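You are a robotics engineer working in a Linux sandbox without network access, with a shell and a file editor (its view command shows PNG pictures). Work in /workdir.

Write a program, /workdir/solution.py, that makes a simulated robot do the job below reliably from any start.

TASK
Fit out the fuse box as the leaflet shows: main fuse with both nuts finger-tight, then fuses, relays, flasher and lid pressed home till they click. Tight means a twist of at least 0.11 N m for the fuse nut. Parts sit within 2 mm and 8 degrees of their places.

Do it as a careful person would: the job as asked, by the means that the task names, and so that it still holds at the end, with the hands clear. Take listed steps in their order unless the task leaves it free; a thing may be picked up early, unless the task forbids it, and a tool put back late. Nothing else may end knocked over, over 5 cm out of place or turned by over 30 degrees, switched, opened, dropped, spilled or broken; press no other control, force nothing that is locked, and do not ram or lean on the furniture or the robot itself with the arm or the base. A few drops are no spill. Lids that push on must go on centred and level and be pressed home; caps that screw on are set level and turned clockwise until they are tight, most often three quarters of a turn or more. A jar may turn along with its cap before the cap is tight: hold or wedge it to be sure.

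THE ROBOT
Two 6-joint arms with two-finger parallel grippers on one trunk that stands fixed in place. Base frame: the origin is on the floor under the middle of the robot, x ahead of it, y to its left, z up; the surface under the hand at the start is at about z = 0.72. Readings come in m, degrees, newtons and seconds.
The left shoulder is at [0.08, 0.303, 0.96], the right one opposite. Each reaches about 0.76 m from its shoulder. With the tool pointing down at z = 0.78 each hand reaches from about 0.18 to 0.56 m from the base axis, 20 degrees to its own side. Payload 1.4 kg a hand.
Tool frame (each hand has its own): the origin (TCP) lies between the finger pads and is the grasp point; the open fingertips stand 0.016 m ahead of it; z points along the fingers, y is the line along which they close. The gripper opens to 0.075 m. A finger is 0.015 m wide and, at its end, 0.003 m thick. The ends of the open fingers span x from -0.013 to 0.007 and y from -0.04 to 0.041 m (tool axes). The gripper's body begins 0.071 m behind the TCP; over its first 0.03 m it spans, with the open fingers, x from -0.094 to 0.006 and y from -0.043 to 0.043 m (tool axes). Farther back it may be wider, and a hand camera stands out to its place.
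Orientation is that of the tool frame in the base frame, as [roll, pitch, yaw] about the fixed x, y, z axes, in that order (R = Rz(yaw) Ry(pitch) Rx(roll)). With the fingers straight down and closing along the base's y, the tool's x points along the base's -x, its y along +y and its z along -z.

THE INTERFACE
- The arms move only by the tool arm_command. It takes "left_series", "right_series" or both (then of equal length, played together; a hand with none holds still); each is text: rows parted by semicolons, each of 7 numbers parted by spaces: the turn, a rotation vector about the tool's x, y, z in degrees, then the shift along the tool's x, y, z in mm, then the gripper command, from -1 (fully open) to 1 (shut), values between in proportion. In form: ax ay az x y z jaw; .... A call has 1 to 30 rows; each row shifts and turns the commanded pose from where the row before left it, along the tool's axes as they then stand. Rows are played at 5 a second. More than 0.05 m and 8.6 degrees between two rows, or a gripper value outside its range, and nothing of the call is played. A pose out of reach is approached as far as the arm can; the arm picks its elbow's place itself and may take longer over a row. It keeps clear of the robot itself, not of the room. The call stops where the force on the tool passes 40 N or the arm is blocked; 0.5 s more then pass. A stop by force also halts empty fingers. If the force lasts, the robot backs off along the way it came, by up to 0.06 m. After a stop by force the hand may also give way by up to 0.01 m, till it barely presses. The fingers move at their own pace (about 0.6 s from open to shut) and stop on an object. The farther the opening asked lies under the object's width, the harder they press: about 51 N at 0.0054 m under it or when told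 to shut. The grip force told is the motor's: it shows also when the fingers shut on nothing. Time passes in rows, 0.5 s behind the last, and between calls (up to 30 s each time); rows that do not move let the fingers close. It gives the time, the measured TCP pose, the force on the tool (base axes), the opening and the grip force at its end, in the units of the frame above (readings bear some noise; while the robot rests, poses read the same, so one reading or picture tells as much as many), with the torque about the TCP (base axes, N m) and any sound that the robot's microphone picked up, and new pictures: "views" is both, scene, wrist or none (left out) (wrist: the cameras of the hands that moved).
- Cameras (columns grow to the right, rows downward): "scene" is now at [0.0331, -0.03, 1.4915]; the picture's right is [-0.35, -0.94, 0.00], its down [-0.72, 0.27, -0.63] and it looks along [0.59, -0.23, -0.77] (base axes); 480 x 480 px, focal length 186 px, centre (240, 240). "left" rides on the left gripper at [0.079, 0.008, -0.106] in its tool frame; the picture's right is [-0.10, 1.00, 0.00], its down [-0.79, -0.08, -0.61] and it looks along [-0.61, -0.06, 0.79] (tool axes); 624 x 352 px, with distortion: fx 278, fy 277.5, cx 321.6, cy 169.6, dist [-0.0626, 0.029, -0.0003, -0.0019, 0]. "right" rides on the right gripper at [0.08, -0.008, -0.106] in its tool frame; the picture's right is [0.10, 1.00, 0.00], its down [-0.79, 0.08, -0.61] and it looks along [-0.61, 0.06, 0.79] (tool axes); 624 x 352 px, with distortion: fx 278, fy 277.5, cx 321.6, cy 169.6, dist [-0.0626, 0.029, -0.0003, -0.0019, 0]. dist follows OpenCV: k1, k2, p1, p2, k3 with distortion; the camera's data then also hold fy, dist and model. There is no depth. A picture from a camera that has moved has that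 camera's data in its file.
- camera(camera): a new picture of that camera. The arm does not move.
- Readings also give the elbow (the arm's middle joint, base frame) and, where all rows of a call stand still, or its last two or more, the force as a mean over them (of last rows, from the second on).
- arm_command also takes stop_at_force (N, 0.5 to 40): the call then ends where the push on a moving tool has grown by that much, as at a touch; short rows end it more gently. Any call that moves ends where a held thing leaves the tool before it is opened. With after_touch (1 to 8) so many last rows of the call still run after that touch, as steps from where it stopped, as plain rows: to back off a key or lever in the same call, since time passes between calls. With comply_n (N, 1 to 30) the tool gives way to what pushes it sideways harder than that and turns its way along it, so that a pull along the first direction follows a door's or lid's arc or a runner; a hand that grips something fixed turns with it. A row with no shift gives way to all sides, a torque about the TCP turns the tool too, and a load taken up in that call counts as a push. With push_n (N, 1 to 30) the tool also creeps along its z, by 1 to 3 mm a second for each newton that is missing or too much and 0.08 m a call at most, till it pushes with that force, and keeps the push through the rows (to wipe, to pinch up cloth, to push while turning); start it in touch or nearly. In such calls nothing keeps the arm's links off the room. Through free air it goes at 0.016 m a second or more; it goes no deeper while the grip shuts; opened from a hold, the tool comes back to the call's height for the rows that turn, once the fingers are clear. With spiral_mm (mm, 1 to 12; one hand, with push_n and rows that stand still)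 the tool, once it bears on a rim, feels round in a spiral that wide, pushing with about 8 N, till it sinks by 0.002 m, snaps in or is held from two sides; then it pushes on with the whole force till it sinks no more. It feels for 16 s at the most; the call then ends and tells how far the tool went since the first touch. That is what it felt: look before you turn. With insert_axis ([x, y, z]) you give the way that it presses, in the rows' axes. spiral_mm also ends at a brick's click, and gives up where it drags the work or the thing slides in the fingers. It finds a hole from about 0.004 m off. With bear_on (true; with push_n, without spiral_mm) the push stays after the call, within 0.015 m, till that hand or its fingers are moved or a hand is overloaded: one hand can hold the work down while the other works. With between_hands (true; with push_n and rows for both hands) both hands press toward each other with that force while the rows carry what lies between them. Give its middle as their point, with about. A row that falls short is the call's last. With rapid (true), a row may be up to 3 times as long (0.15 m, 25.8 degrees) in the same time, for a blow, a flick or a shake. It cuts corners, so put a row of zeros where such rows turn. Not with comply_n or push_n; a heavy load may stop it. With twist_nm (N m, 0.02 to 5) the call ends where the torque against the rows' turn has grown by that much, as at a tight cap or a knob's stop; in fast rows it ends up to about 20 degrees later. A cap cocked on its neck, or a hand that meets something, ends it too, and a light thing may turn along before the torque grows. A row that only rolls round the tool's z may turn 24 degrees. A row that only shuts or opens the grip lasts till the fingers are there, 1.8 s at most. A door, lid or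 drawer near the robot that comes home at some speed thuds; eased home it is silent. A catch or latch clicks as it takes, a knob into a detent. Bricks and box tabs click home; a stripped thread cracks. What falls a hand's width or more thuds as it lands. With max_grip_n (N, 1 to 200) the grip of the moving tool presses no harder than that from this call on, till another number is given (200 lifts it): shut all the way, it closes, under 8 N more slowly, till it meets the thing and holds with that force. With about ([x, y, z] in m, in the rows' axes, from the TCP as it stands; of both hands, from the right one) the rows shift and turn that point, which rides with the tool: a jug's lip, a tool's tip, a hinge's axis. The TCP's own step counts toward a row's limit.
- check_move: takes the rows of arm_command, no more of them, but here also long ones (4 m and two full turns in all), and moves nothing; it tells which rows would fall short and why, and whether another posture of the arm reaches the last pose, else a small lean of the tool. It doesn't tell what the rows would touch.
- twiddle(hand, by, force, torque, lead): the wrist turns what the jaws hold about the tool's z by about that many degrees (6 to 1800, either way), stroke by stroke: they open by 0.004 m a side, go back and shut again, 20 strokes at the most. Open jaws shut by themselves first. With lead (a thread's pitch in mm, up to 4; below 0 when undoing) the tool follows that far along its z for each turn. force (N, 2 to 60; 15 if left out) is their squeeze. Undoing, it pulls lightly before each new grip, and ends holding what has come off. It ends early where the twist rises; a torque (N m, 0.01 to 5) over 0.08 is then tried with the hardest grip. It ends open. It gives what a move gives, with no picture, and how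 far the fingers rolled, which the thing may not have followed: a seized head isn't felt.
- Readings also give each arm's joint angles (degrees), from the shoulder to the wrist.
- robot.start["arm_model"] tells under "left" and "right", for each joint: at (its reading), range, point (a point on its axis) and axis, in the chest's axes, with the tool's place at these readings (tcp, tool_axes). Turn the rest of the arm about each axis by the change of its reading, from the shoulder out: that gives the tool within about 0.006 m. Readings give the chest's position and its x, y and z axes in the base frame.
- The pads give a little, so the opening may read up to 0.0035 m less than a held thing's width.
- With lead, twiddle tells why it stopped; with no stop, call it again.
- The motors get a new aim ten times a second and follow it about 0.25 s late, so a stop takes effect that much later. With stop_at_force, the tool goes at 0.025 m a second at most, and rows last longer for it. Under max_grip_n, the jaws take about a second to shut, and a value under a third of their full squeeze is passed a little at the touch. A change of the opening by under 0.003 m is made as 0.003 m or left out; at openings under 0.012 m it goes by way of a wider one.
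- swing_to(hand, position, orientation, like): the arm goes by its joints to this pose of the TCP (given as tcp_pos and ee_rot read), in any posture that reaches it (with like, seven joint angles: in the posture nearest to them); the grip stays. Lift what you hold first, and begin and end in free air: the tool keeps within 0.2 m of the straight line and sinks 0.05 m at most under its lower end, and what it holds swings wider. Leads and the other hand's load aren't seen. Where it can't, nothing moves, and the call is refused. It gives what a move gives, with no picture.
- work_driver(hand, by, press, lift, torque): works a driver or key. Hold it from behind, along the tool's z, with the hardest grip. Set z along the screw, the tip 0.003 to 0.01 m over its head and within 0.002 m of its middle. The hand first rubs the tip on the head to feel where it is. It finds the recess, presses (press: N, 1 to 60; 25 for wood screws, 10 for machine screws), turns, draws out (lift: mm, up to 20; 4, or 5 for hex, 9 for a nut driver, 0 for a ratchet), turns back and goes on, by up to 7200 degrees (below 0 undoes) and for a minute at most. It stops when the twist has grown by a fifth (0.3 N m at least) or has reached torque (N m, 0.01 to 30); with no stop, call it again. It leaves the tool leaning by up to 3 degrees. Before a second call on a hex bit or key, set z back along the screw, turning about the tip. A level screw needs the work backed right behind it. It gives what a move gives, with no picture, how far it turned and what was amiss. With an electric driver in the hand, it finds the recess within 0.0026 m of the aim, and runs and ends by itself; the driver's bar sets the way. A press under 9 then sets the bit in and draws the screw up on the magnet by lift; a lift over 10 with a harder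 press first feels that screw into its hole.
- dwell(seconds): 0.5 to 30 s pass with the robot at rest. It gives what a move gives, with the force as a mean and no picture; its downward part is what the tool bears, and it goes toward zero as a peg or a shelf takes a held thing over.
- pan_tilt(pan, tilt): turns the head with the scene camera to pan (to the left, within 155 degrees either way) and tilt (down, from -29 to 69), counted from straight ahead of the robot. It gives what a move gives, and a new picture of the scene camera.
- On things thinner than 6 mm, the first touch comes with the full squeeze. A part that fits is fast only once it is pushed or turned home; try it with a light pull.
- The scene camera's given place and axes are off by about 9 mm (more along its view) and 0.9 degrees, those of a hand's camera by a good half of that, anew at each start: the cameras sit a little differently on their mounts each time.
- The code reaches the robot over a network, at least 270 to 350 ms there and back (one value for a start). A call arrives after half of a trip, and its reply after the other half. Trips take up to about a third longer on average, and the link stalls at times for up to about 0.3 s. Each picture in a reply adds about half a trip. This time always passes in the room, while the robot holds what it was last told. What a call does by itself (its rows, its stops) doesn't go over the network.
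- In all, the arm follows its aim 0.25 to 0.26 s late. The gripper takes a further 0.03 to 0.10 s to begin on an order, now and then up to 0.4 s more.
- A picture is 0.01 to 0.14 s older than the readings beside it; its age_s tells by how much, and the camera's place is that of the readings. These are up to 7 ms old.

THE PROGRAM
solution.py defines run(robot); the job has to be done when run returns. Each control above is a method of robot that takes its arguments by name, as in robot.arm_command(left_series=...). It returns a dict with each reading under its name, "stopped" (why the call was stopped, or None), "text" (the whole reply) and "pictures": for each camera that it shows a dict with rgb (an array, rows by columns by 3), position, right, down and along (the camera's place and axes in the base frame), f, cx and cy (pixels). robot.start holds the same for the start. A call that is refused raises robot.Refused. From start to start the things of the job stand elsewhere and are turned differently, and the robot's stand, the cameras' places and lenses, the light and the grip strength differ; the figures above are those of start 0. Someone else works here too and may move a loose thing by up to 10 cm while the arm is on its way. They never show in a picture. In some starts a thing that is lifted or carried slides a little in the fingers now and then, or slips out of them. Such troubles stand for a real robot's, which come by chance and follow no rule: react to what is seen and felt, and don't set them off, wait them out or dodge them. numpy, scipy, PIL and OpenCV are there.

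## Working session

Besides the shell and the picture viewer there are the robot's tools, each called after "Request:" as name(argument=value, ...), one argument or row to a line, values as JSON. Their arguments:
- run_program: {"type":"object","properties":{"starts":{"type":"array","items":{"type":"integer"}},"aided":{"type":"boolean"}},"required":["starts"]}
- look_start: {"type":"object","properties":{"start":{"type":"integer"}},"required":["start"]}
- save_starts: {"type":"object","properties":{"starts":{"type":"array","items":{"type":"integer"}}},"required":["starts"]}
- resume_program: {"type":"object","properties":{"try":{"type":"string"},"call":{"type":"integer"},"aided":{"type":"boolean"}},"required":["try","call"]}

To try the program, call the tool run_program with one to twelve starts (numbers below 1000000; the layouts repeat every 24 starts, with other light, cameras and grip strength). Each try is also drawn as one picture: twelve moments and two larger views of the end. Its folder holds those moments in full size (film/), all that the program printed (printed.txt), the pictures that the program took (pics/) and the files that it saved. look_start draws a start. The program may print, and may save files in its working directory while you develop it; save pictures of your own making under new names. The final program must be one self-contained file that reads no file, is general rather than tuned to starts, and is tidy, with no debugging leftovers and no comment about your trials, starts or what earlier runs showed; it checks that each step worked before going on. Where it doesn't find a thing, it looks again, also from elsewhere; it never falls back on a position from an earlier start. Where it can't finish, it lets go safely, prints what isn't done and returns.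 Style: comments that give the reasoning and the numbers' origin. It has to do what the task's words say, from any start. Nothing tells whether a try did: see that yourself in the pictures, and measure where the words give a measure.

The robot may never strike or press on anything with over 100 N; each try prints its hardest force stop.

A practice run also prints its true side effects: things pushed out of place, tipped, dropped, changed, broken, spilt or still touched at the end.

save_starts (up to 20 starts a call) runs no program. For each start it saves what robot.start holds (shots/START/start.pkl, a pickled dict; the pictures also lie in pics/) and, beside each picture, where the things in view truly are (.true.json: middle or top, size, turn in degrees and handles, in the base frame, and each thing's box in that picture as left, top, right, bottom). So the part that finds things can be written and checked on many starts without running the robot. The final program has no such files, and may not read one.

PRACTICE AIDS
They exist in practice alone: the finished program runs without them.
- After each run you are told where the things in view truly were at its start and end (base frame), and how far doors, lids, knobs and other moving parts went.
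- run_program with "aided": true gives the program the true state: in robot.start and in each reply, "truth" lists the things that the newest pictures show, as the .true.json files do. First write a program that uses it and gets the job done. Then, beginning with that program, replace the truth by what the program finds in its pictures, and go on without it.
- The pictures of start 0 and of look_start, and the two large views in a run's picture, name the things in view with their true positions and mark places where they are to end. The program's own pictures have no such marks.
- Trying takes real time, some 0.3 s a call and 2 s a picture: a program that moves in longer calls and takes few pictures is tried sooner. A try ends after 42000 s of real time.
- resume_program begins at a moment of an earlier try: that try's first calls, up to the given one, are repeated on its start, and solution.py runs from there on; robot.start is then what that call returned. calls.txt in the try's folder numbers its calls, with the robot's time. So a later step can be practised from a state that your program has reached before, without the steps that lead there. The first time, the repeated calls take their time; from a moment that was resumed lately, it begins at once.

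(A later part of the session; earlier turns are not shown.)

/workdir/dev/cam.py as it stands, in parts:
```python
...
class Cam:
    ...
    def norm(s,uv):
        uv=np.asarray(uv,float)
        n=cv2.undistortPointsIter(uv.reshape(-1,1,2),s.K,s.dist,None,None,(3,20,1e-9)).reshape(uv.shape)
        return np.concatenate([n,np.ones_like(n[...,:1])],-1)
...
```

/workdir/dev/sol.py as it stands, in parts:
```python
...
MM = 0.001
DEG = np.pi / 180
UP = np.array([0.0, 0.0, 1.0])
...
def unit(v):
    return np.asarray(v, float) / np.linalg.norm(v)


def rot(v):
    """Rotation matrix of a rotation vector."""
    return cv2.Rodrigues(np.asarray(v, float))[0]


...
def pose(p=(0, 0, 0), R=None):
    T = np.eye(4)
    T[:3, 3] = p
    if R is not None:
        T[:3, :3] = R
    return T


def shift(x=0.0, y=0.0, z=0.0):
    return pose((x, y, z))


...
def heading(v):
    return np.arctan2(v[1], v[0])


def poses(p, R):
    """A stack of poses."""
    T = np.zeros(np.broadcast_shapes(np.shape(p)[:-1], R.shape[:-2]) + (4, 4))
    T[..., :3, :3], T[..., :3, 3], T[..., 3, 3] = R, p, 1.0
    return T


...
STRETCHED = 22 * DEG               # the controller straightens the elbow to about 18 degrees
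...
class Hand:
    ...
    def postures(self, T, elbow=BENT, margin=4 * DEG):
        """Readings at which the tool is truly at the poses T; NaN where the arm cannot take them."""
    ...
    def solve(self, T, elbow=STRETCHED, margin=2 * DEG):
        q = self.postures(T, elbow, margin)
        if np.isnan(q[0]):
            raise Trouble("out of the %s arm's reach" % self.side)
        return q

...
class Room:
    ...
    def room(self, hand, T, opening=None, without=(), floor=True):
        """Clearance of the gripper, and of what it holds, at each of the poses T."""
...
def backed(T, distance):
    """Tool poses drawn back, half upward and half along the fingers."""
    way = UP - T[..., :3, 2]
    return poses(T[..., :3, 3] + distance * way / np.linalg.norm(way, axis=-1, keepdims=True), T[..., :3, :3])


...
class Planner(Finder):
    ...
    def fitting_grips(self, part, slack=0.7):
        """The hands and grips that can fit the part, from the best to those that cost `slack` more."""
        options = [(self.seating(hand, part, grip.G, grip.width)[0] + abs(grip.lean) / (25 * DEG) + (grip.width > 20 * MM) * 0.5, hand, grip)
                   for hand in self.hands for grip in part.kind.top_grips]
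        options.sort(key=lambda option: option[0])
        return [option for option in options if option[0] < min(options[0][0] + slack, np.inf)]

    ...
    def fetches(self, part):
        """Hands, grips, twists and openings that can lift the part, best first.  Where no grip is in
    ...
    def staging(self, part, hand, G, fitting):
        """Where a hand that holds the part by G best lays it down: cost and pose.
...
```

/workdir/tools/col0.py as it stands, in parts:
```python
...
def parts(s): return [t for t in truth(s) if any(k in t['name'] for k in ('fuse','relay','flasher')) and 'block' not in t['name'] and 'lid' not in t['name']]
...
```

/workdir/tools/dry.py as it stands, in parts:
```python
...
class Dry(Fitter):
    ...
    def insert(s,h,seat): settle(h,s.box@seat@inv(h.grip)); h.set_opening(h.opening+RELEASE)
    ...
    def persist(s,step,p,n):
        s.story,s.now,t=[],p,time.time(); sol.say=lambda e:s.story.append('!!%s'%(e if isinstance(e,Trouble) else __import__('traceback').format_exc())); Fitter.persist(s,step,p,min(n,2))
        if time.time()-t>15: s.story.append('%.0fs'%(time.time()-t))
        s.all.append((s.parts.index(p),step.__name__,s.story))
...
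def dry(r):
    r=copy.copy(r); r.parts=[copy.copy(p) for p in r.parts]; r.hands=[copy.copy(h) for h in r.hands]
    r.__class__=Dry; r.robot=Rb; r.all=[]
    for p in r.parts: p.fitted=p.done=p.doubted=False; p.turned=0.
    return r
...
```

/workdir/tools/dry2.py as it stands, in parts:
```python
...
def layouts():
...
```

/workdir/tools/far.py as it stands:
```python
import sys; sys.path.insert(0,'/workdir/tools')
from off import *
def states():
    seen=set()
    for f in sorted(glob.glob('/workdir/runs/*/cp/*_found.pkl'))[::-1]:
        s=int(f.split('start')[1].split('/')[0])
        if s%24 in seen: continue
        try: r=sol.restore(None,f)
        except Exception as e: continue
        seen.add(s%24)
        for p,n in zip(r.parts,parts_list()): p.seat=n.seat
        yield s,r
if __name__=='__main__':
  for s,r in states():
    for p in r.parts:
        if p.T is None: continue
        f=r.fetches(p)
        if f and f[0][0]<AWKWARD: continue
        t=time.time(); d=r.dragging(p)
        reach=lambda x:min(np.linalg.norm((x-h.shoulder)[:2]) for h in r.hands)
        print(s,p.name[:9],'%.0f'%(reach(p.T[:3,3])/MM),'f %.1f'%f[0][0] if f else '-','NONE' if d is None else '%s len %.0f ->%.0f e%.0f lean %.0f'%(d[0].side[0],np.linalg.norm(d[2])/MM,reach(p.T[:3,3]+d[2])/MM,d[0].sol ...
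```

```bash
cd /workdir && cat src/s5_room.py; cat tools/dry.py; cat /tmp/d.py; cat tools/dryall.py
```

```text
# ---------------------------------------------------------------- moving about the bench

PLATE = brick((-100, -520, 820), (150, 520, 905), None)      # the part of the robot that carries the arms
GUARDS = [brick((-100, -520, 795), (x, 520, z), None) for x, z in ((178, 852), (138, 930))]      # the controller keeps the hands out


def bounds(body, T):
    """A body at the pose T as an obstacle: the pose of its middle and its half size."""
    low, high = body.corners.min(0), body.corners.max(0)
    return T @ pose((low + high) / 2), (high - low) / 2


def clearances(T, points, radii, solids):
    """For each of the poses T, the least room between the points that ride on it and the solids."""
    room = np.full(len(T), 0.05, np.float32)
    world = points @ T[:, :3, :3].transpose(0, 2, 1).astype(np.float32) + T[:, None, :3, 3].astype(np.float32)
    low, high = world.min((0, 1), initial=9) - 0.1, world.max((0, 1), initial=-9) + 0.1
    for S, half in solids:
        extent = np.abs(S[:3, :3]) @ half
        if (S[:3, 3] + extent < low).any() or (S[:3, 3] - extent > high).any():
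            continue
        outside = np.abs((world - S[:3, 3].astype(np.float32)) @ S[:3, :3].astype(np.float32)) - half.astype(np.float32)
        inside = np.minimum(np.maximum(np.maximum(outside[..., 0], outside[..., 1]), outside[..., 2]), 0)
        np.maximum(outside, 0, out=outside)
        room = np.minimum(room, (np.sqrt(np.einsum("npd,npd->np", outside, outside)) + inside - radii).min(1))
    return room


def lowest(T, points, radii):
    """The least height of the points at the poses T.  5 mm of each radius are only for things that could slip between them."""
    return (T[..., 2, :3] @ points.T + T[..., 2, 3:] - (radii - 5 * MM).clip(0)).min(-1)


class Room:
    """What is known of the bench, and the moves that keep clear of it."""

    def __init__(self, robot):
        self.robot = robot
        self.hands = [Hand(robot, "left"), Hand(robot, "right")]
        self.bench = 0.72           # as the task gives it, until the pictures tell it better
        self.box = self.block = self.leaflet = None
        self.parts = parts_list()

    def nearest_first(self, point):
        return sorted(self.hands, key=lambda hand: np.linalg.norm(hand.shoulder - point))

    def other(self, hand):
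        return self.hands[hand is self.hands[0]]

    def bodies(self, without=()):
        """The known things, each as a convex body and its pose."""
        if self.leaflet is None:        # until the bench is known, keep high and in front
            bodies = [(brick((235, -400, -30), (500, 600, 300), None), self.box), (brick((-600, -900, -30), (600, 900, 35), None), self.box)]
        else:                           # another leaflet stands left of ours
            bodies = [(body, self.box) for body in [CASE, LEDGE, FLANGES, NEIGHBOUR] + BOLTS + POSTS]
            bodies += [(BLOCK, self.block), (LEAFLET, self.leaflet), (LEAFLET, self.leaflet @ shift(0.0, 0.74))]
        bodies += [(body, self.box) for body in WALLS]
        held = [hand.load for hand in self.hands]
        bodies += [(body, part.T) for part in self.parts if part.T is not None and part not in [*without, *held] for body in part.kind.shape.solids]
        return bodies + [(body, np.eye(4)) for body in GUARDS]

    def solids(self, without=()):
        return [bounds(body, T) for body, T in self.bodies(without)]

    def room(self, hand, T, opening=None, without=(), floor=True):
        """Clearance of the gripper, and of what it holds, at each of the poses T."""
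        points, radii = gripper_points(round(hand.opening if opening is None else opening, 3))
        if hand.load is not None and hand.load not in without:
            skin = apply(hand.grip, hand.load.kind.shape.edges[0, ::3]).astype(np.float32)
            points, radii = np.vstack([points, skin]), np.r_[radii, np.zeros(len(skin), np.float32)]
        T = np.reshape(T, (-1, 4, 4))
        room = clearances(T, points, radii, self.solids(without))
        return np.minimum(room, lowest(T, points, radii) - self.bench) if floor else room

    def first_clear(self, hand, T, cost, needed, elbow=BENT, **options):
        """The postures for the poses T that are in reach and clear of things, cheapest first."""
        q = hand.postures(T, elbow)
        fine = np.flatnonzero(~np.isnan(q[:, 0]))
        fine = fine[np.argsort(cost(q)[fine])]
        for first in range(0, len(fine), 16):
            some = fine[first:first + 16]
            yield from q[some[self.room(hand, T[some], **options) > needed]]

    def route(self, hand, goal, start=None):
        """A joint path to the posture `goal` that keeps 20 mm from everything where it can."""
        start = hand.q if start is None else start
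        ends = hand.tool([start, goal])
        needed = min(20 * MM, self.room(hand, ends).min()) - 2 * MM
        best = None
        for rise in (0.0, 0.03, 0.06, 0.1, 0.15):
            stops = [start]
            for T in ends:
                up = max(0.0, ends[:, 2, 3].min() + rise - T[2, 3])
                for inward in (0.0, 0.4, 1.0):       # a stretched arm can rise only by drawing in
                    q = hand.postures(pose(up * (UP - inward * unit((T[:3, 3] - hand.shoulder) * (1, 1, 0)))) @ T, STRETCHED, DEG)
                    if up > 0 and not np.isnan(q[0]):
                        stops.append(q)
                        break
            path = [q for a, b in zip(stops, stops[1:] + [goal]) for q in hand.arc(b, a)]
            halves = [(a + b) / 2 for a, b in zip([start] + path, path)]
            room = self.room(hand, hand.tool(path + halves)).min()
            if best is None or room > best[0]:
                best = room, path
            if room > needed:
                break
        if best[0] < min(needed, 4 * MM):
            raise Trouble("no clear way for the %s arm" % hand.side)
        return best[1]

    def travel(self, hand, goal, alone=True):
        if alone:
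            self.park(self.other(hand))
        path = [hand.q.copy()] + self.route(hand, goal)
        try:
            hand.follow(path[1:])
        except Trouble:        # something is in the way: back off from it
            reached = int(np.linalg.norm(path - hand.q, axis=1).argmin())
            hand.follow(path[reached::-1][:4], learn=False)
            raise
        hand.rebase()

    def park(self, hand):
        """Out to the side, where the hand is in the way of neither the other one nor the head."""
        side = np.sign(hand.shoulder[1])
        goal = hand.solve(pose((0.25, side * 0.36, self.bench + 0.23), attitudes(-side * 15 * DEG)))
        if np.abs(goal - hand.q).max() > 4 * DEG:
            hand.follow(hand.arc(goal) if self.box is None else self.route(hand, goal))

    def view_poses(self, hand, target, distance, lean, roll, side=0.0, off=20 * DEG):
        """Tool poses that show `target` from `distance`, `off` away from the fingers' direction."""
        R = attitudes(heading(target - hand.shoulder), lean, roll, side)
        sight = R @ [-np.sin(off), 0, np.cos(off)]
        return poses(target - sight * distance[:, None] - R @ hand.eye[:3, 3], R), sight

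    def view_posture(self, hand, target, near, needed=25 * MM, way=-UP):
        """A posture that shows `target` from about the distance `near`, looking along `way`; or None."""
        distance, lean, roll, side = combinations(near * np.array([1, 1.15, 1.3, 1.5, 1.8]), np.arange(-30, 56, 5) * DEG,
                                                  np.arange(-90, 91, 30) * DEG, np.array([-15, 0, 15]) * DEG)
        T, sight = self.view_poses(hand, target, distance, lean, roll, side)
        cost = np.log(distance / np.clip(sight @ way, 0.05, 1) ** 2) + 0.05 * np.abs(roll) + 0.2 * np.abs(side)
        return next(self.first_clear(hand, T, lambda q: cost + 0.1 * np.abs(q[:, 5] - hand.q[5]), needed), None)

    def look(self, hand):
        hand.play([hand.command], views="wrist")       # the arm creeps on for a moment after a move
        return hand.view(hand.reply["pictures"][hand.side])

    def picture(self, hand, posture):
        """A view from a posture.  If the arm stops short, the view is as good for being known."""
        with contextlib.suppress(Trouble):
            self.travel(hand, posture)
        if np.abs(posture - hand.q).max() > 3 * DEG: log('PICTURE short', hand.stop, (posture - hand.q) / DEG)  #DBG
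        return self.look(hand)

    def pictures(self, targets, near):
        """Views of points, each given with the way to look along it.  One hand does its share first."""
        views = []
        for hand in sorted(self.hands, key=lambda hand: abs(hand.tool()[1, 3])):
            own = [(point, way) for point, way in targets if self.nearest_first(point)[0] is hand]
            while own:
                point, way = own.pop(int(np.argmin([np.linalg.norm(point - hand.tool()[:3, 3]) for point, _ in own])))
                posture = self.view_posture(hand, point, near, way=way)
                if posture is not None:
                    views.append(self.picture(hand, posture))
        return views

    # -- finding the box, and calibrating the arms on it

    def scene(self, pan=0.0, tilt=55.0):
        view = View(self.robot.pan_tilt(pan=pan, tilt=tilt)["pictures"]["scene"])
        keep_view(view)  #DBG
        return view

    def sight(self, hand, view):
        """Measures the box's marks in a picture, for the calibration."""
        seen = sight_box(view, self.box, loose=True) if len(hand.sightings) > 3 else None
        if seen is None:
            seen = sight_box(view, search_marks(view, self.box), loose=True)
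        if seen is not None:
            view.rgb = view.free = None
            hand.sightings.append(view)
        return seen

    def find_box(self):
        for pan in (0.0, -20.0, 20.0):
            for box in box_candidates(self.scene(pan), self.bench):
                self.box = box
                hand = self.nearest_first(box[:3, 3])[0]
                posture = self.view_posture(hand, box[:3, 3], 0.28, 48 * MM)
                seen = None if posture is None else self.sight(hand, self.picture(hand, posture))
                if seen is not None:
                    self.box = calibrate([hand], box, self.bench)
                    return
                self.park(hand)
        raise Trouble("the fuse box was not found")

    def study_box(self, hand, bends, count):
        """Looks at the box from postures that differ as much as they can with the elbow within `bends`."""
        if not hand.sightings:
            self.sight(hand, self.picture(hand, self.view_posture(hand, self.box[:3, 3], 0.28, 48 * MM)))
            self.box = calibrate([hand], self.box, self.bench)
        ranges = np.array([(-45, 45), (5, 80), bends, (-30, 82), (35, 145), (-110, 110)]) * DEG
        ranges[0] += hand.zeros[0] + hand.signs[0] * heading(self.box[:3, 3] - hand.shoulder)
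        q = np.random.default_rng(0).uniform(*ranges.T, (20000, 6)).clip(*(hand.limits + np.array([6, -6]) * DEG).T)
        cameras = hand.tool(q) @ hand.eye
        rays = self.box[:3, 3] - cameras[:, :3, 3]
        (x, y, z), far = np.einsum("ni,nij->jn", rays, cameras[:, :3, :3]), np.linalg.norm(rays, axis=1)
        off = np.hypot(x / 0.55, (y + 0.1 * z) / 0.27) / z.clip(1e-3)        # from the part of the picture above the fingers
        cost = np.max([off, np.abs(far - 0.25) / 0.1, (1 + rays[:, 2] / far) / 0.38], 0)
        q = q[np.argsort(cost)[:min(25 * count, (cost < 1.6).sum())]]
        q, chosen = q[self.room(hand, hand.tool(q)) > 45 * MM], [view.q for view in hand.sightings]
        for _ in range(min(count, len(q))):
            chosen.append(q[np.linalg.norm((q[:, None] - chosen) * (2, 1, 1, 1, 1, 0.5), axis=2).min(1).argmax()])
        chosen = chosen[len(hand.sightings):]
        while chosen:
            posture = chosen.pop(int(np.argmin([np.linalg.norm(q - hand.q) for q in chosen])))
            if self.sight(hand, self.picture(hand, posture)) is not None and len(hand.sightings) in (2, 4, 7):
                calibrate([hand], self.box, self.bench)
        self.box = calibrate(self.hands, self.box, self.bench)
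import sys; sys.path.insert(0,'/workdir/tools')
from far import *
import sol, copy
def follow(h,path,**k):
    if len(path): h.q=np.array(path[-1]); h.command=h.q.copy()
def settle(h,T,*a,**k): follow(h,[h.solve(T)]); return 0.0
def set_opening(h,o): h.opening=min(o,FULL_OPENING); h.jaw=0
Hand.follow,Hand.settle,Hand.set_opening=follow,settle,set_opening
Hand.play=Hand.rebase=Hand.press=Hand.ease=lambda *a,**k:True
Hand.view=lambda h:None
sol.read_print=lambda kind,T,*a:T
class Dry(Fitter):
    def look(s,h): return None
    def locate(s,*a,**k): return True
    def block_astray(s,v): return False
    def trace_held(s,kind,T,*a): return T
    def shut(s,h,w): h.opening=w-1*MM; h.jaw=1; return True
    def lower(s,h,T,within=0): settle(h,T)
    def in_hand(s,h,T): s.travel(h,h.solve(T))
    def search_again(s,p):
        up=p.kind.up(p.T)
        if abs(up@{"blade":Z,"main":Y}.get(p.kind.name,0*Z))>.5 and not s.plugged(p): up=p.kind.ups[0]
        if p.T[2,:3]@up<.95 or p.T[2,3]<s.bench+.001:
            a=p.T[:3,:3]@(X if abs(up[2])>.5 else Z); p.T=p.kind.resting(up,p.T[0,3],p.T[1,3],heading(a),s.bench)
        else: p.T=s.rested(p.kind,p.T[None])[0] if not s.plugged(p) else p.T
    def insert(s,h,seat): settle(h,s.box@seat@inv(h.grip)); h.set_opening(h.opening+RELEASE)
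    cover=insert
    def screw(s,p):
        h=s.fitting_grips(p)[0][1]; s.story.append('S'+'/'.join(str(None if x is None else len(x)*5-5) for x in [s.stroke(h,p,z*MM) for z in (7.5,5,2.5,0)])); p.T=s.box@p.seat
    def pick(s,h,p,g,o,twist=0.,anyhow=False): s.story.append('%s%s%.0f%s'%('' if p is s.now else '(%d)'%s.parts.index(p),h.side[0],g.lean/DEG,'t%.0f'%(twist/DEG) if twist else '')); return Fitter.pick(s,h,p,g,o,twist,anyhow)
    def lay(s,h,P): s.story.append('lay%.0f'%P[2,2]); return Fitter.lay(s,h,P)
    def drag(s,p,h,path,m): s.story.append('drag%.0f'%(np.linalg.norm(m)/MM)); return Fitter.drag(s,p,h,path,m)
    def persist(s,step,p,n):
        s.story,s.now,t=[],p,time.time(); sol.say=lambda e:s.story.append('!!%s'%(e if isinstance(e,Trouble) else __import__('traceback').format_exc())); Fitter.persist(s,step,p,min(n,2))
        if time.time()-t>15: s.story.append('%.0fs'%(time.time()-t))
        s.all.append((s.parts.index(p),step.__name__,s.story))
class Rb:
    class Refused(Exception): pass
def dry(r):
    r=copy.copy(r); r.parts=[copy.copy(p) for p in r.parts]; r.hands=[copy.copy(h) for h in r.hands]
    r.__class__=Dry; r.robot=Rb; r.all=[]
    for p in r.parts: p.fitted=p.done=p.doubted=False; p.turned=0.
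    return r
if __name__=='__main__':
  for s,r in states():
    if sys.argv[1:] and str(s%24) not in sys.argv[1:]: continue
    r=dry(r); t=time.time()
    for p in r.parts:
        if p.T is None: p.done=True; print('missing',p.name)
    r.fit_all()
    print(s%24,'%.0fs'%(time.time()-t),[p.name for p in r.parts if not p.done],'; '.join('%s%d %s'%(n[0]*(n!='fit'),k,' '.join(st)) for k,n,st in r.all if len(st)>3 or any(x[0] in '!dS(' for x in st)),flush=True)
import sys; sys.path.insert(0,'/workdir/tools')
from dry2 import *
S=layouts()
r=dry(S[18])
for k in (0,2):
    p=r.parts[k]; print([(round(c,1),round(g.lean/DEG),round(t/DEG),round(g.depth/MM)) for c,h,g,t,o in r.fetches(p)][:5])
    r.persist(r.fit,p,2)
print(r.all)
import sys; sys.path.insert(0,'/workdir/tools')
from dry2 import *
S=layouts()
for s in sorted(S)[int(sys.argv[1])::2]:
    r=dry(S[s]); t=time.time()
    for p in r.parts:
        if p.T is None: p.done=True
    Dry.screw=lambda s,p: setattr(p,'T',s.box@p.seat)
    r.fit_all()
    print(s,'%.0fs'%(time.time()-t),[p.name for p in r.parts if not p.done][:3],'; '.join('%s%d %s'%(n[0]*(n!='fit'),k,' '.join(st)) for k,n,st in r.all if len(st)>3 or any(x[0] in '!dS(' for x in st))[:200],flush=True)
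```

```bash
cd /workdir && sed -i 's/^    def look(s,h): return None/    def look(s,h): return None\n    def paint(s,*a): pass/' tools/dry.py && tools/ed <<'E'
sub('s7','if option[2] is None][::5]:','if option[2] is None]:')
E
cat > /tmp/d2.py <<'E'
import sys; sys.path.insert(0,'/workdir/tools')
from dry2 import *
S=layouts()
r=dry(S[18])
r.persist(r.fit,r.parts[0],2)
p=r.parts[2]
print(p.T[:3,3], r.box[:3,3], heading(r.box[:3,0])/DEG)
f=r.fetches(p); print([(round(c,1),round(g.lean/DEG),round(t/DEG),round(g.depth/MM)) for c,h,g,t,o in f][:5])
c,h,g,t,o=f[0]
fit=r.fitting_grips(p)
t0=time.time(); c,P=r.staging(p,h,g.G,fit); print(c,P,time.time()-t0)
G=pose(R=rot(g.up*t))@g.G
T=p.T@G
print(T, h.solve(T)/DEG)
for d in (0.0015,0.008,0.02,0.035,0.05,0.08,0.1):
    print(d, r.room(h,backed(T,d),o,[p]), backed(T,d)[:3,3], h.postures(backed(T,d),STRETCHED)/DEG)
for d in (0.03,0.06,0.1):
    print(d, r.room(h,shift(z=d)@backed(T,0.035),o,[p]))
print([(q.name,(q.T[:2,3]/MM).round()) for q in r.parts if np.linalg.norm(q.T[:3,3]-p.T[:3,3])<0.2])
E
python3 /tmp/d2.py
```

```text
[0.17 0.35 0.72] [0.4  0.2  0.75] 30.14323892316821
[(np.float64(2.0), -37, -12, 10), (np.float64(2.9), -37, -12, 7)]
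7.177714474077034 [[-1.   -0.    0.    0.26]
 [ 0.   -1.    0.   -0.12]
 [ 0.    0.    1.    0.73]
 [ 0.    0.    0.    1.  ]] 1.8356378078460693
[[-0.8  -0.04 -0.6   0.17]
 [-0.03  1.   -0.02  0.35]
 [ 0.6  -0.   -0.8   0.74]
 [ 0.    0.    0.    1.  ]] [-13.36  45.95 129.88  38.78  95.98 -11.31]
0.0015 [0.] [0.17 0.35 0.74] [-13.34  45.66 129.84  39.12  95.96 -11.29]
0.008 [0.01] [0.17 0.35 0.74] [-13.23  44.42 129.61  40.61  95.9  -11.21]
0.02 [0.02] [0.18 0.35 0.76] [-13.05  42.19 129.09  43.37  95.79 -11.06]
0.035 [0.01] [0.18 0.35 0.77] [-12.83  39.56 128.24  46.87  95.65 -10.89]
0.05 [0.01] [0.19 0.35 0.78] [-12.62  37.09 127.2   50.41  95.52 -10.72]
0.08 [0.] [0.2  0.35 0.81] [-12.22  32.72 124.5   57.51  95.28 -10.4 ]
0.1 [0.01] [0.2  0.35 0.83] [-11.97  30.23 122.28  62.24  95.12 -10.2 ]
0.03 [-0.]
0.06 [-0.01]
0.1 [0.]
[('right nut', array([170., 350.]))]
```

```bash
cd /workdir && cat src/s9_fit.py
```

```text
# ---------------------------------------------------------------- fitting

PROBES = 12
FORCES = (5.0, 12.0, 20.0, 27.0, 32.0)        # push fits go home at 5 to 25 N; the arm stops at 40
LID_TILT = 4 * DEG     # one corner can be right down while the others are still clear of the box
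NUT_GRIP = 40.0        # N; a nut's flats are 7.2 mm long, so its corners prise the fingers open at 0.29 N m
STROKES = 60           # six turns in the shortest strokes, and some to spare


def say(trouble):
    import traceback; return log('TROUBLE', trouble, '' if isinstance(trouble, Trouble) else traceback.format_exc())  #DBG
    print("Trouble: %s." % trouble)


def next_probe(missed):
    """The likeliest place of a slot, given the places where the part did not go in.  The aim is good
    to about 1.3 mm, and a slot takes a part from about 1 mm off."""
    cells = grid(*[np.arange(-5, 5.1, 0.25) * MM] * 2)
    belief = (1 + ((cells / MM / (3.0, 2.0, 1.0)) ** 2).sum(-1)) ** -3        # the fingers centre it along y
    for place in missed:
        belief *= 1 - 0.9 * np.exp(-(((cells - place)[..., :2] / MM) ** 4).sum(-1))
    return cells.reshape(-1, 3)[cv2.blur(belief, (7, 7)).argmax()]


class Fitter(Handler):
    def offset(self, hand, seat):
        """How far the held part's foot is from its place, by the box's marks."""
        view, foot = self.look(hand), hand.load.kind.foot
        hand.check_load()
        P = inv(self.box_in(view)) @ view.tool @ hand.grip
        log('at', (apply(P, foot) - apply(seat, foot)) / MM, rotvec(P[:3, :3] @ seat[:3, :3].T) / DEG, hand.force, hand.heard); shot(view, [(hand.load.kind.shape, view.tool @ hand.grip)], 'at')  #DBG
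        return apply(P, foot) - apply(seat, foot)

    def set_down(self, hand, seat, aim, margin):
        """Steers the held part by the box's marks to `margin` above the box, `aim` off its seat, and
        lowers it until it touches.  Returns where it has got to."""
        kind = hand.load.kind
        foot = apply(hand.grip, kind.foot)
        way, above = hand.lever(foot)[1], pose(aim + kind.entry * UP) @ seat @ inv(hand.grip)
        hand.go(shift(z=margin + 2 * MM) @ hand.box @ above, learn=False)
        hand.rebase()
        more = hand.settle(lambda view: pose(way / way[2] * margin) @ self.box_in(view) @ above, foot, margin / 5, weight=0.35)
        hand.dip(1.3 * margin + more, 2.0)
        return self.offset(hand, seat)

    def gauge(self, hand, height):
        """The held part stands on the box, and so should be at its height of entry.  One camera cannot tell
        how far along its line of sight the part is, so that is where most of the error lies.  Returns the correction."""
        ray, up = unit(hand.grip[:3, 3] - hand.eye[:3, 3]), hand.tool()[2, :3]
        ray = ray * (ray @ up) + 0.12 * up        # the other errors are about a third as large
        ray *= np.clip(hand.load.kind.entry - height, -5 * MM, 5 * MM) / (ray @ up)
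        hand.grip[:3, 3] += ray
        log('gauge %.1f' % ((hand.load.kind.entry - height) / MM), hand.grip[:3, 3] / MM)  #DBG
        return (inv(hand.box) @ hand.tool())[:3, :3] @ ray

    def push_in(self, hand, seat, height):
        """Presses the held part down for as long as it gives way.  Returns whether it went home, and its height."""
        kind = hand.load.kind
        loose, rest = kind.name in ("main", "nut"), THREAD * (kind.name == "nut")
        for force in (3.0, 3.0, 5.0, 5.0, 8.0) if loose else FORCES:
            if force > (3 if loose else 12) and height > kind.entry - 1.2 * MM:        # it has not found its slot
                break
            hand.press(shift(z=-np.clip(height - rest, 0, 3 * MM)) @ hand.tool(), apply(hand.grip, kind.foot), -force * UP)
            log('pressed', force, hand.force)  #DBG
            hand.ease()
            height = self.offset(hand, seat)[2]
            if height < rest + 1.5 * MM if loose else hand.clicked():
                return True, height
        return loose and height < rest + 0.35 * (kind.entry - rest), height

    def insert(self, hand, seat):
        """Feels for the held part's slot and presses it home, or sets it on its studs."""
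        part, kind = hand.load, hand.load.kind
        if not kind.flat:        # a handover leaves some 2 mm of doubt: set it down beside its slot first
            self.gauge(hand, self.set_down(hand, seat, -3.7 * MM * Y, 4.5 * MM)[2])
        missed, drift = [], np.zeros(3)
        for probe in range(1, PROBES + 1):
            aim = next_probe(missed) - drift
            landed = self.set_down(hand, seat, aim, 2 * MM)
            home, height = self.push_in(hand, seat, landed[2])
            if home:
                return hand.set_opening(hand.opening + RELEASE)
            if height < 0.3 * kind.entry:
                raise Trouble("the %s did not click" % part.name)
            drift += ((landed - aim) * (1, 1, 0) - drift) / (probe + 1)
            correction = self.gauge(hand, height)
            missed = [place + correction for place in missed + [landed]]
            if probe % 4 == 0:
                before = hand.grip[:3, 3].copy()
                self.hover(hand, seat)
                missed *= bool(np.linalg.norm(hand.grip[:3, 3] - before) < 1.5 * MM)
        raise Trouble("the %s did not go in" % part.name)

    def hook(self, hand, seat, corner):
        """Lowers one corner of the tilted lid beside the box's raised top, draws it against that, and lays
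        the lid level.  Returns its height."""
        pivot, inward = np.r_[BOX_HALF, 0] * corner, unit(self.box[:3, :3] @ -corner)
        tilted = pose(pivot, rot(unit(np.cross(UP, corner)) * LID_TILT)) @ pose(-pivot) @ seat @ inv(hand.grip)
        above, rim = pose((4 * corner + 9 * UP) * MM) @ tilted, apply(inv(tilted), pivot)
        hand.go(shift(z=0.012) @ hand.tool(), learn=False)
        hand.go(hand.box @ above)
        hand.rebase()
        hand.settle(lambda view: self.box_in(view) @ above, rim, 1 * MM, weight=0.5)
        hand.press(shift(z=-9 * MM) @ hand.tool(), rim, -1.0 * UP)
        self.offset(hand, seat)  #DBG
        hand.press(hand.box @ tilted, rim, 4.0 * inward - 1.0 * UP, onward=True)
        self.offset(hand, seat)  #DBG
        hand.press(hand.box @ seat @ inv(hand.grip), apply(hand.grip, hand.load.kind.foot), 5.0 * inward - 5.0 * UP, onward=True)
        self.offset(hand, seat)  #DBG
        hand.ease()
        return self.offset(hand, seat)[2]

    def cover(self, hand, seat):
        """The lid fits round the box's top more closely than the arm can aim, so the top has to guide it."""
        self.gauge(hand, self.set_down(hand, seat, 3 * MM * Y, 4.5 * MM)[2])
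        for corner in np.array([(-1, 1, 0), (1, -1, 0), (-1, -1, 0), (1, 1, 0)] * 2):
            home, height = self.push_in(hand, seat, self.hook(hand, seat, corner))
            if home or height < 0.5 * hand.load.kind.entry:
                width, T = hand.opening, hand.tool()
                hand.set_opening(width + 2 * RELEASE)
                for force in FORCES:        # the grip may have held it askew: the fingertips press beside the handle
                    if not hand.clicked():
                        hand.press(shift(z=-4 * MM) @ T, (0, 0, TIP), -force * UP)
                        log('pressed', force, hand.force, (hand.tool() - T)[:3, 3] / MM, hand.heard)  #DBG
                        hand.ease()
                if hand.clicked():
                    return
                hand.go(shift(z=2 * MM) @ T, learn=False)
                hand.settle(T, within=1 * MM)
                if not self.shut(hand, width + 1 * MM):
                    break
        raise Trouble("the lid did not click")

    def hover(self, hand, seat):
        T = shift(z=hand.load.kind.hover) @ self.box @ seat @ inv(hand.grip)
        if np.linalg.norm((T - hand.tool())[:2, 3]) < 0.01:
            hand.go(T, learn=False)
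        self.in_hand(hand, T)

    def place(self, hand):
        """Takes the held part to its seat and fits it."""
        part, kind = hand.load, hand.load.kind
        seat = self.seating(hand, part, inv(hand.grip), hand.opening)[1]
        if seat is None:
            raise Trouble("the %s is badly held" % part.name)
        self.hover(hand, seat)
        hand.box, hand.heard = self.box, ""
        checkpoint(self, 'above ' + part.name)  #DBG
        (self.cover if kind.name == "lid" else self.insert)(hand, seat)
        hand.load, part.T, part.fitted = None, self.box @ shift(z=THREAD * (kind.name == "nut")) @ seat, True
        self.withdraw(hand, 0.03)
        shot(hand.view(), [(kind.shape, part.T)], 'done')  #DBG

    def turn_nut(self, hand, path, step):
        """Grips the nut at the first pose and turns it to the last, `step` poses at a time.  Returns the
        poses passed, and whether it held still.  The wrist lags by a degree for 0.17 N m, and by up to
        0.9 degrees from its own friction."""
        hand.settle(shift(z=0.6 * NUT_LIFT) @ path[0], within=1.5 * MM)
        hand.settle(lambda view: self.box_in(view) @ inv(self.box) @ path[0], within=0.9 * MM)
        hand.jaw = 1.0
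        hand.play([hand.command] * 4, max_grip_n=NUT_GRIP)
        least, clockwise = hand.opening, np.sign(hand.solve(path[-1])[5] - hand.q[5])
        for k in range(1, len(path), step):
            postures = [hand.solve(T) for T in path[k:k + step]]
            try:
                if not 10.5 * MM < hand.opening < 15.5 * MM:
                    raise Trouble("the fingers are off the nut")
                hand.follow(postures, learn=False, push=2.0)
            except Trouble:
                log('  OFF the nut', k * 5, hand.opening, hand.stop)  #DBG
                return path[:k], False
            least, lag = min(least, hand.opening), (postures[-1][5] - hand.q[5]) * clockwise
            log('  turn', k * 5, '%.4f' % hand.opening, '%.2f' % (lag / DEG), hand.force, hand.moment[2], hand.heard)  #DBG
            if lag > (0.7 if hand.opening > least + 0.6 * MM else 1.6) * DEG:
                return path[:k + step], True
        return path, False

    def screw(self, part):
        """Runs a nut down its stud, stroke by stroke, until it has twice in a row withstood the fingers."""
        hand, held = self.fitting_grips(part)[0][1], 0
        hand.box = self.box
        hand.set_opening(NUT_OPENING)
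        for _ in range(STROKES):
            height = max(0.0, THREAD - PITCH * part.turned / (2 * np.pi))
            part.T, low = self.box @ shift(z=height) @ part.seat, height < 1 * MM
            path = self.stroke(hand, part, height)
            if held == 2 or path is None or part.turned > 11 * 2 * np.pi:
                break
            log('stroke %.0f' % (part.turned / DEG), len(path) * 5 - 5, hand.solve(path[0]) / DEG, hand.solve(path[-1]) / DEG)  #DBG
            self.travel(hand, hand.solve(shift(z=NUT_LIFT) @ path[0]))
            path, stuck = self.turn_nut(hand, path, 2 if low else 12)
            sixths = 0 if stuck and low else round((len(path) - 1) / 12)
            held = 0 if sixths else held + stuck
            part.turned += sixths * 60 * DEG
            hand.set_opening(NUT_OPENING)
            hand.follow([hand.solve(shift(z=NUT_LIFT) @ T) for T in [path[-1], *path[:0:-3], path[0]]])
        hand.play([hand.command], max_grip_n=200)
        self.withdraw(hand, 0.02)
        if held < 2:
            raise Trouble("the %s does not tighten" % part.name)

    def recover(self):
        """After a mishap: hands clear, and what they hold back on the bench."""
        for hand in self.hands:
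            hand.play([hand.q.copy()], max_grip_n=200)
            if hand.load is not None:
                hand.load.T = hand.tool() @ hand.grip
            if not hand.holding():
                if hand.load is not None:
                    hand.load.T[2, 3], hand.load = self.bench, None
                hand.set_opening(hand.opening + RELEASE * (hand.jaw == 1))
        for hand in sorted(self.hands, key=lambda hand: hand.load is not None):
            if self.room(hand, hand.tool())[0] < 0.015:
                self.withdraw(hand)
            elif np.linalg.norm((hand.tool() - self.other(hand).tool())[:3, 3]) < 0.06:
                self.back_away(hand)
        for hand in self.hands:
            if hand.load is not None:
                self.put_down(hand, self.fitting_grips(hand.load))

    def persist(self, step, part, tries):
        """Takes a step with a part; after a mishap it looks for the part and tries anew."""
        for attempt in range(tries):
            try:
                if attempt or any(hand.load for hand in self.hands):
                    self.recover()
                if not part.fitted and (attempt or part.T is None):
                    self.search_again(part)
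                if part.T is None:
                    print("The %s was not found." % part.name)
                    break
                return step(part)
            except (Trouble, self.robot.Refused, ValueError, IndexError) as trouble:
                say(trouble)
                checkpoint(self, 'trouble')  #DBG
        self.clear_hands()

    def clear_hands(self):
        for _ in range(3):
            try:
                self.recover()
                for hand in sorted(self.hands, key=lambda hand: -abs(hand.tool()[1, 3])):
                    self.park(hand)
                return
            except (Trouble, self.robot.Refused) as trouble:
                say(trouble)

    def gather(self, part):
        """Moves a part nearer now if the ones that are fitted before it would stand in the way."""
        for limit in (AWKWARD, AWKWARD, np.inf):
            later = copy.copy(self)
            later.parts = [copy.copy(other) for other in self.parts[:self.parts.index(part)]] + self.parts[self.parts.index(part):]
            for other in later.parts[:self.parts.index(part)]:
                other.T = self.box @ other.seat
            if apply(inv(self.box), part.T[:3, 3])[0] < 0 or any(option[0] < AWKWARD for option in later.fetches(part)):
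                return
            self.improve(part, self.fitting_grips(part), limit)

    def fit(self, part):
        if not part.fitted:
            self.place(self.bring(part))
        if part.kind.name == "nut":
            self.screw(part)
        part.done = True
        log('RESULT', part.name); checkpoint(self, 'done ' + part.name)  #DBG

    def prepare(self):
        for hand in self.hands:
            self.park(hand)
        self.find_box()
        for hand in self.nearest_first(self.box[:3, 3]):
            self.study_box(hand, (38, 135), 10)
            self.study_box(hand, (23, 30), 4)        # some errors show only when the arm is stretched
        self.block = self.box @ BLOCK_PLACE
        checkpoint(self, 'calibrated')  #DBG
        self.search(self.parts)
        checkpoint(self, 'found')  #DBG

    def fit_all(self):
        """Follows the leaflet.  Nuts go only onto the main fuse, and the lid only onto a finished box."""
        main, lid = self.parts[0], self.parts[-1]
        for part in self.parts[1:-1]:
            if part.T is not None and not part.fitted:
                self.persist(self.gather, part, 2)
        checkpoint(self, 'gathered')  #DBG
        for part in 2 * self.parts:
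            before = self.parts[:-1] if part is lid else [main] * (part.kind.name == "nut")
            if not part.done and all(other.done for other in before):
                self.persist(self.fit, part, 5)


def run(robot):
    fitter = Fitter(robot)
    try:
        fitter.prepare()
        fitter.fit_all()
    except (Trouble, robot.Refused) as trouble:
        say(trouble)
    if fitter.box is not None:
        fitter.clear_hands()
    missing = [part.name for part in fitter.parts if not part.done]
    print("Not done: " + ", ".join(missing) if missing else "The fuse box is fitted out.")
```

```bash
cd /workdir && tools/ed <<'E'
cut('s5','                for inward in (0.0, 0.4, 1.0):','            path = [q for a, b in zip(stops','''                # a stretched arm can rise only by drawing in, one under the plate only by reaching out
                above = poses(T[:3, 3] + up * (UP + np.outer((0, -0.4, -1, 1), unit((T[:3, 3] - hand.shoulder) * (1, 1, 0)))), T[:3, :3])
                q = hand.postures(above, STRETCHED, DEG)
                fine = ~np.isnan(q[:, 0])
                if up > 0 and fine.any():
                    stops.append(q[fine][np.minimum(self.room(hand, above[fine]), needed).argmax()])
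''')
E
sed -n '/def route/,/def travel/p' src/s5_room.py; time python3 /tmp/d.py; cat dev/full.py; cat src/dbg.py
```

```text
    def route(self, hand, goal, start=None):
        """A joint path to the posture `goal` that keeps 20 mm from everything where it can."""
        start = hand.q if start is None else start
        ends = hand.tool([start, goal])
        needed = min(20 * MM, self.room(hand, ends).min()) - 2 * MM
        best = None
        for rise in (0.0, 0.03, 0.06, 0.1, 0.15):
            stops = [start]
            for T in ends:
                up = max(0.0, ends[:, 2, 3].min() + rise - T[2, 3])
                # a stretched arm can rise only by drawing in, one under the plate only by reaching out
                above = poses(T[:3, 3] + up * (UP + np.outer((0, -0.4, -1, 1), unit((T[:3, 3] - hand.shoulder) * (1, 1, 0)))), T[:3, :3])
                q = hand.postures(above, STRETCHED, DEG)
                fine = ~np.isnan(q[:, 0])
                if up > 0 and fine.any():
                    stops.append(q[fine][np.minimum(self.room(hand, above[fine]), needed).argmax()])
            path = [q for a, b in zip(stops, stops[1:] + [goal]) for q in hand.arc(b, a)]
            halves = [(a + b) / 2 for a, b in zip([start] + path, path)]
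            room = self.room(hand, hand.tool(path + halves)).min()
            if best is None or room > best[0]:
                best = room, path
            if room > needed:
                break
        if best[0] < min(needed, 4 * MM):
            raise Trouble("no clear way for the %s arm" % hand.side)
        return best[1]

    def travel(self, hand, goal, alone=True):
[(np.float64(1.2), 0, 0, 8), (np.float64(1.2), 15, 0, 9), (np.float64(1.3), 0, 0, 9), (np.float64(1.4), 15, 0, 8), (np.float64(1.7), 30, 0, 9)]
[(np.float64(2.0), -37, -12, 10), (np.float64(2.9), -37, -12, 7)]
[(0, 'fit', ['l15', 'lay1', 'l0']), (2, 'fit', ['l-37t-12', 'lay1', 'l0', 'S225/165/170/50', '27s'])]

_run = run
def run(robot):
    _D['limit'] = 210 * 60
    try: _run(robot)
    except _Stop: print('time')
import pickle as _pk, os as _os, time as _time, sys as _sys  #DBG
np.set_printoptions(precision=2, suppress=True, linewidth=220)  #DBG
_D = dict(n=0, calls=0, f=None, t=None, t0=_time.time(), on=_os.path.exists('.link'), sim=0)  #DBG
def log(*a):  #DBG
    if not _D['on']: return print(*a) if _os.environ.get('V') else None  #DBG
    if _D['f'] is None: _D['f'] = open('log.txt', 'w')  #DBG
    print('[%d %d %.0f]' % (_D['calls'], _D['n'], _D['sim']), *a, file=_D['f'], flush=True)  #DBG
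def trace(h, r):  #DBG
    if not _D['on']: return  #DBG
    if _D['t'] is None: _D['t'] = open('trace.txt', 'w')  #DBG
    _D['calls'] += 1; _D['sim'] = r['time']; _D['truth'] = r.get('truth')  #DBG
    extra = [l for l in r['text'].splitlines() if not l.startswith(('left_', 'right_', 'time', 'chest', 'head')) and 'joints allow' not in l]  #DBG
    print(_D['calls'], r['time'], '%.0f/%.0f' % (_time.time() - _D['t0'], _time.process_time()), _sys._getframe(2).f_code.co_name, h.side[0], 'tip', apply(h.tool(), (0, 0, TIP)) / MM, 'q', h.q / DEG, 'F', h.force, 'M', h.moment, 'op', h.opening, h.grip_force, r['stopped'] or '', *extra, file=_D['t'], flush=True)  #DBG
    if _time.time() - _D['t0'] > _D.get('limit', 1e9): raise _Stop()  #DBG
class _Stop(Exception): pass  #DBG
def keep_view(v):  #DBG
    if not _D['on']: return  #DBG
    _D['n'] += 1; v.n = _D['n']; d = dict(v.__dict__); d['side'] = d.pop('hand').side if 'hand' in d else 'scene'  #DBG
    d['rgb'] = cv2.imencode('.png', v.rgb)[1]; d['free'] = cv2.imencode('.png', v.free)[1]; d['truth'] = _D.get('truth')  #DBG
    _os.makedirs('v', exist_ok=True); _pk.dump(d, open('v/%04d.pkl' % _D['n'], 'wb'))  #DBG
def load_view(run, n):  #DBG
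    v = View.__new__(View); v.__dict__ = _pk.load(open('%s/v/%04d.pkl' % (run, n), 'rb'))  #DBG
    v.rgb = cv2.imdecode(v.rgb, -1); v.free = cv2.imdecode(v.free, -1); return v  #DBG
def draw(v, shapes, centre=None, size=60, zoom=4, text=''):  #DBG
    c = v.project(shapes[0][1][:3, 3] if centre is None else centre)  #DBG
    im = cv2.warpAffine(v.rgb[:, :, ::-1], np.array([[zoom, 0, zoom * (size / 2 - c[0])], [0, zoom, zoom * (size / 2 - c[1])]]), (int(size * zoom),) * 2, flags=cv2.INTER_CUBIC)  #DBG
    im = np.ascontiguousarray(np.clip(im * float(np.clip(150 / (np.percentile(im, 80) + 1), 1, 2.2)), 0, 255).astype(np.uint8))  #DBG
    for k, (shape, T) in enumerate(shapes):  #DBG
        for p in (v.project(apply(T, visible_edges(shape, T, v, ())[0])) - c + size / 2) * zoom:  #DBG
            cv2.circle(im, tuple(int(x) for x in np.clip(p, -1e4, 1e4) * 8), 6, [(255, 255, 0), (255, 0, 255), (0, 255, 0)][k % 3], -1, cv2.LINE_AA, 3)  #DBG
    cv2.putText(im, text, (3, 13), 0, .42, (0, 255, 255), 1); return im  #DBG
class _P(_pk.Pickler):  #DBG
    def persistent_id(self, o):  #DBG
        if o is _D.get('robot', 0): return 'robot'  #DBG
        if isinstance(o, type) and globals().get(o.__name__) is o and o.__module__ == View.__module__: return 'c' + o.__name__  #DBG
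        if isinstance(o, Kind): return 'k' + [k for k, v in KINDS.items() if v is o][0]  #DBG
        if isinstance(o, np.ndarray) and o.ndim > 1 and o.shape[:2] == (352, 624): return 'none'  #DBG
class _U(_pk.Unpickler):  #DBG
    def persistent_load(self, p): return _D.get('robot') if p == 'robot' else None if p == 'none' else KINDS[p[1:]] if p[0] == 'k' else globals()[p[1:]]  #DBG
def checkpoint(obj, name):  #DBG
    if not _D['on']: return  #DBG
    _D['robot'] = obj.robot; _os.makedirs('cp', exist_ok=True); log('checkpoint', name)  #DBG
    _P(open('cp/%09.1f_%s.pkl' % (_D['sim'], name.replace(' ', '_')), 'wb')).dump(obj)  #DBG
def restore(robot, path=None):  #DBG
    import glob; _D['robot'] = robot  #DBG
    if path is None:  #DBG
        c = glob.glob('/workdir/runs/*_start%s/cp/*.pkl' % _os.getcwd().split('start')[-1])  #DBG
        path = min(sorted(c)[::-1], key=lambda f: round(abs(float(f.split('/')[-1].split('_')[0]) - robot.start['time']), 1))  #DBG
    log('restore', path, robot and robot.start['time']); obj = _U(open(path, 'rb')).load()  #DBG
    if getattr(obj, 'block', None) is None: obj.block = obj.box @ BLOCK_PLACE  #DBG
    for h in obj.hands: h.errors = np.r_[h.errors, 0][:18]  #DBG
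    for h in obj.hands if robot else (): q = h.q; h.read(robot.start); log('drift', (h.q - q) / DEG)  #DBG
    return obj  #DBG
_S = []  #DBG
def shot(v, shapes, text='', centre=None, size=None):  #DBG
    if not _D['on']: return  #DBG
    if size is None: size = float(np.clip(2.6 * 278 * (shapes[0][0].high - shapes[0][0].low).max() / np.linalg.norm(shapes[0][1][:3, 3] - v.centre), 60, 400))  #DBG
    _os.makedirs('s', exist_ok=True); _S.append(0)  #DBG
    cv2.imwrite('s/%04d_%d.jpg' % (len(_S), v.n), cv2.resize(draw(v, shapes, centre, size, 240.01 / size, '%d%s %s' % (v.n, v.hand.side[0], text)), (240, 240)))  #DBG
def keep_held(v, kind, T, r):  #DBG
    if not _D['on']: return  #DBG
    _os.makedirs('h', exist_ok=True); _pk.dump(([k for k, x in KINDS.items() if x is kind][0], T, [(h.tool(), h.opening, h.load is not None) for h in r.hands]), open('h/%04d.pkl' % v.n, 'wb'))  #DBG
real	0m38.421s
user	0m38.512s
sys	0m0.068s
```

```bash
cd /workdir && tools/build dev/full.py && df -h /workdir | tail -1 && du -sh runs && free -m
```

```text
/dev/vda        252G  9.4G   72G  12% /
7.8G	runs
               total        used        free      shared  buff/cache   available
Mem:            3984         358        3436          13         460        3626
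Swap:              0           0           0
```

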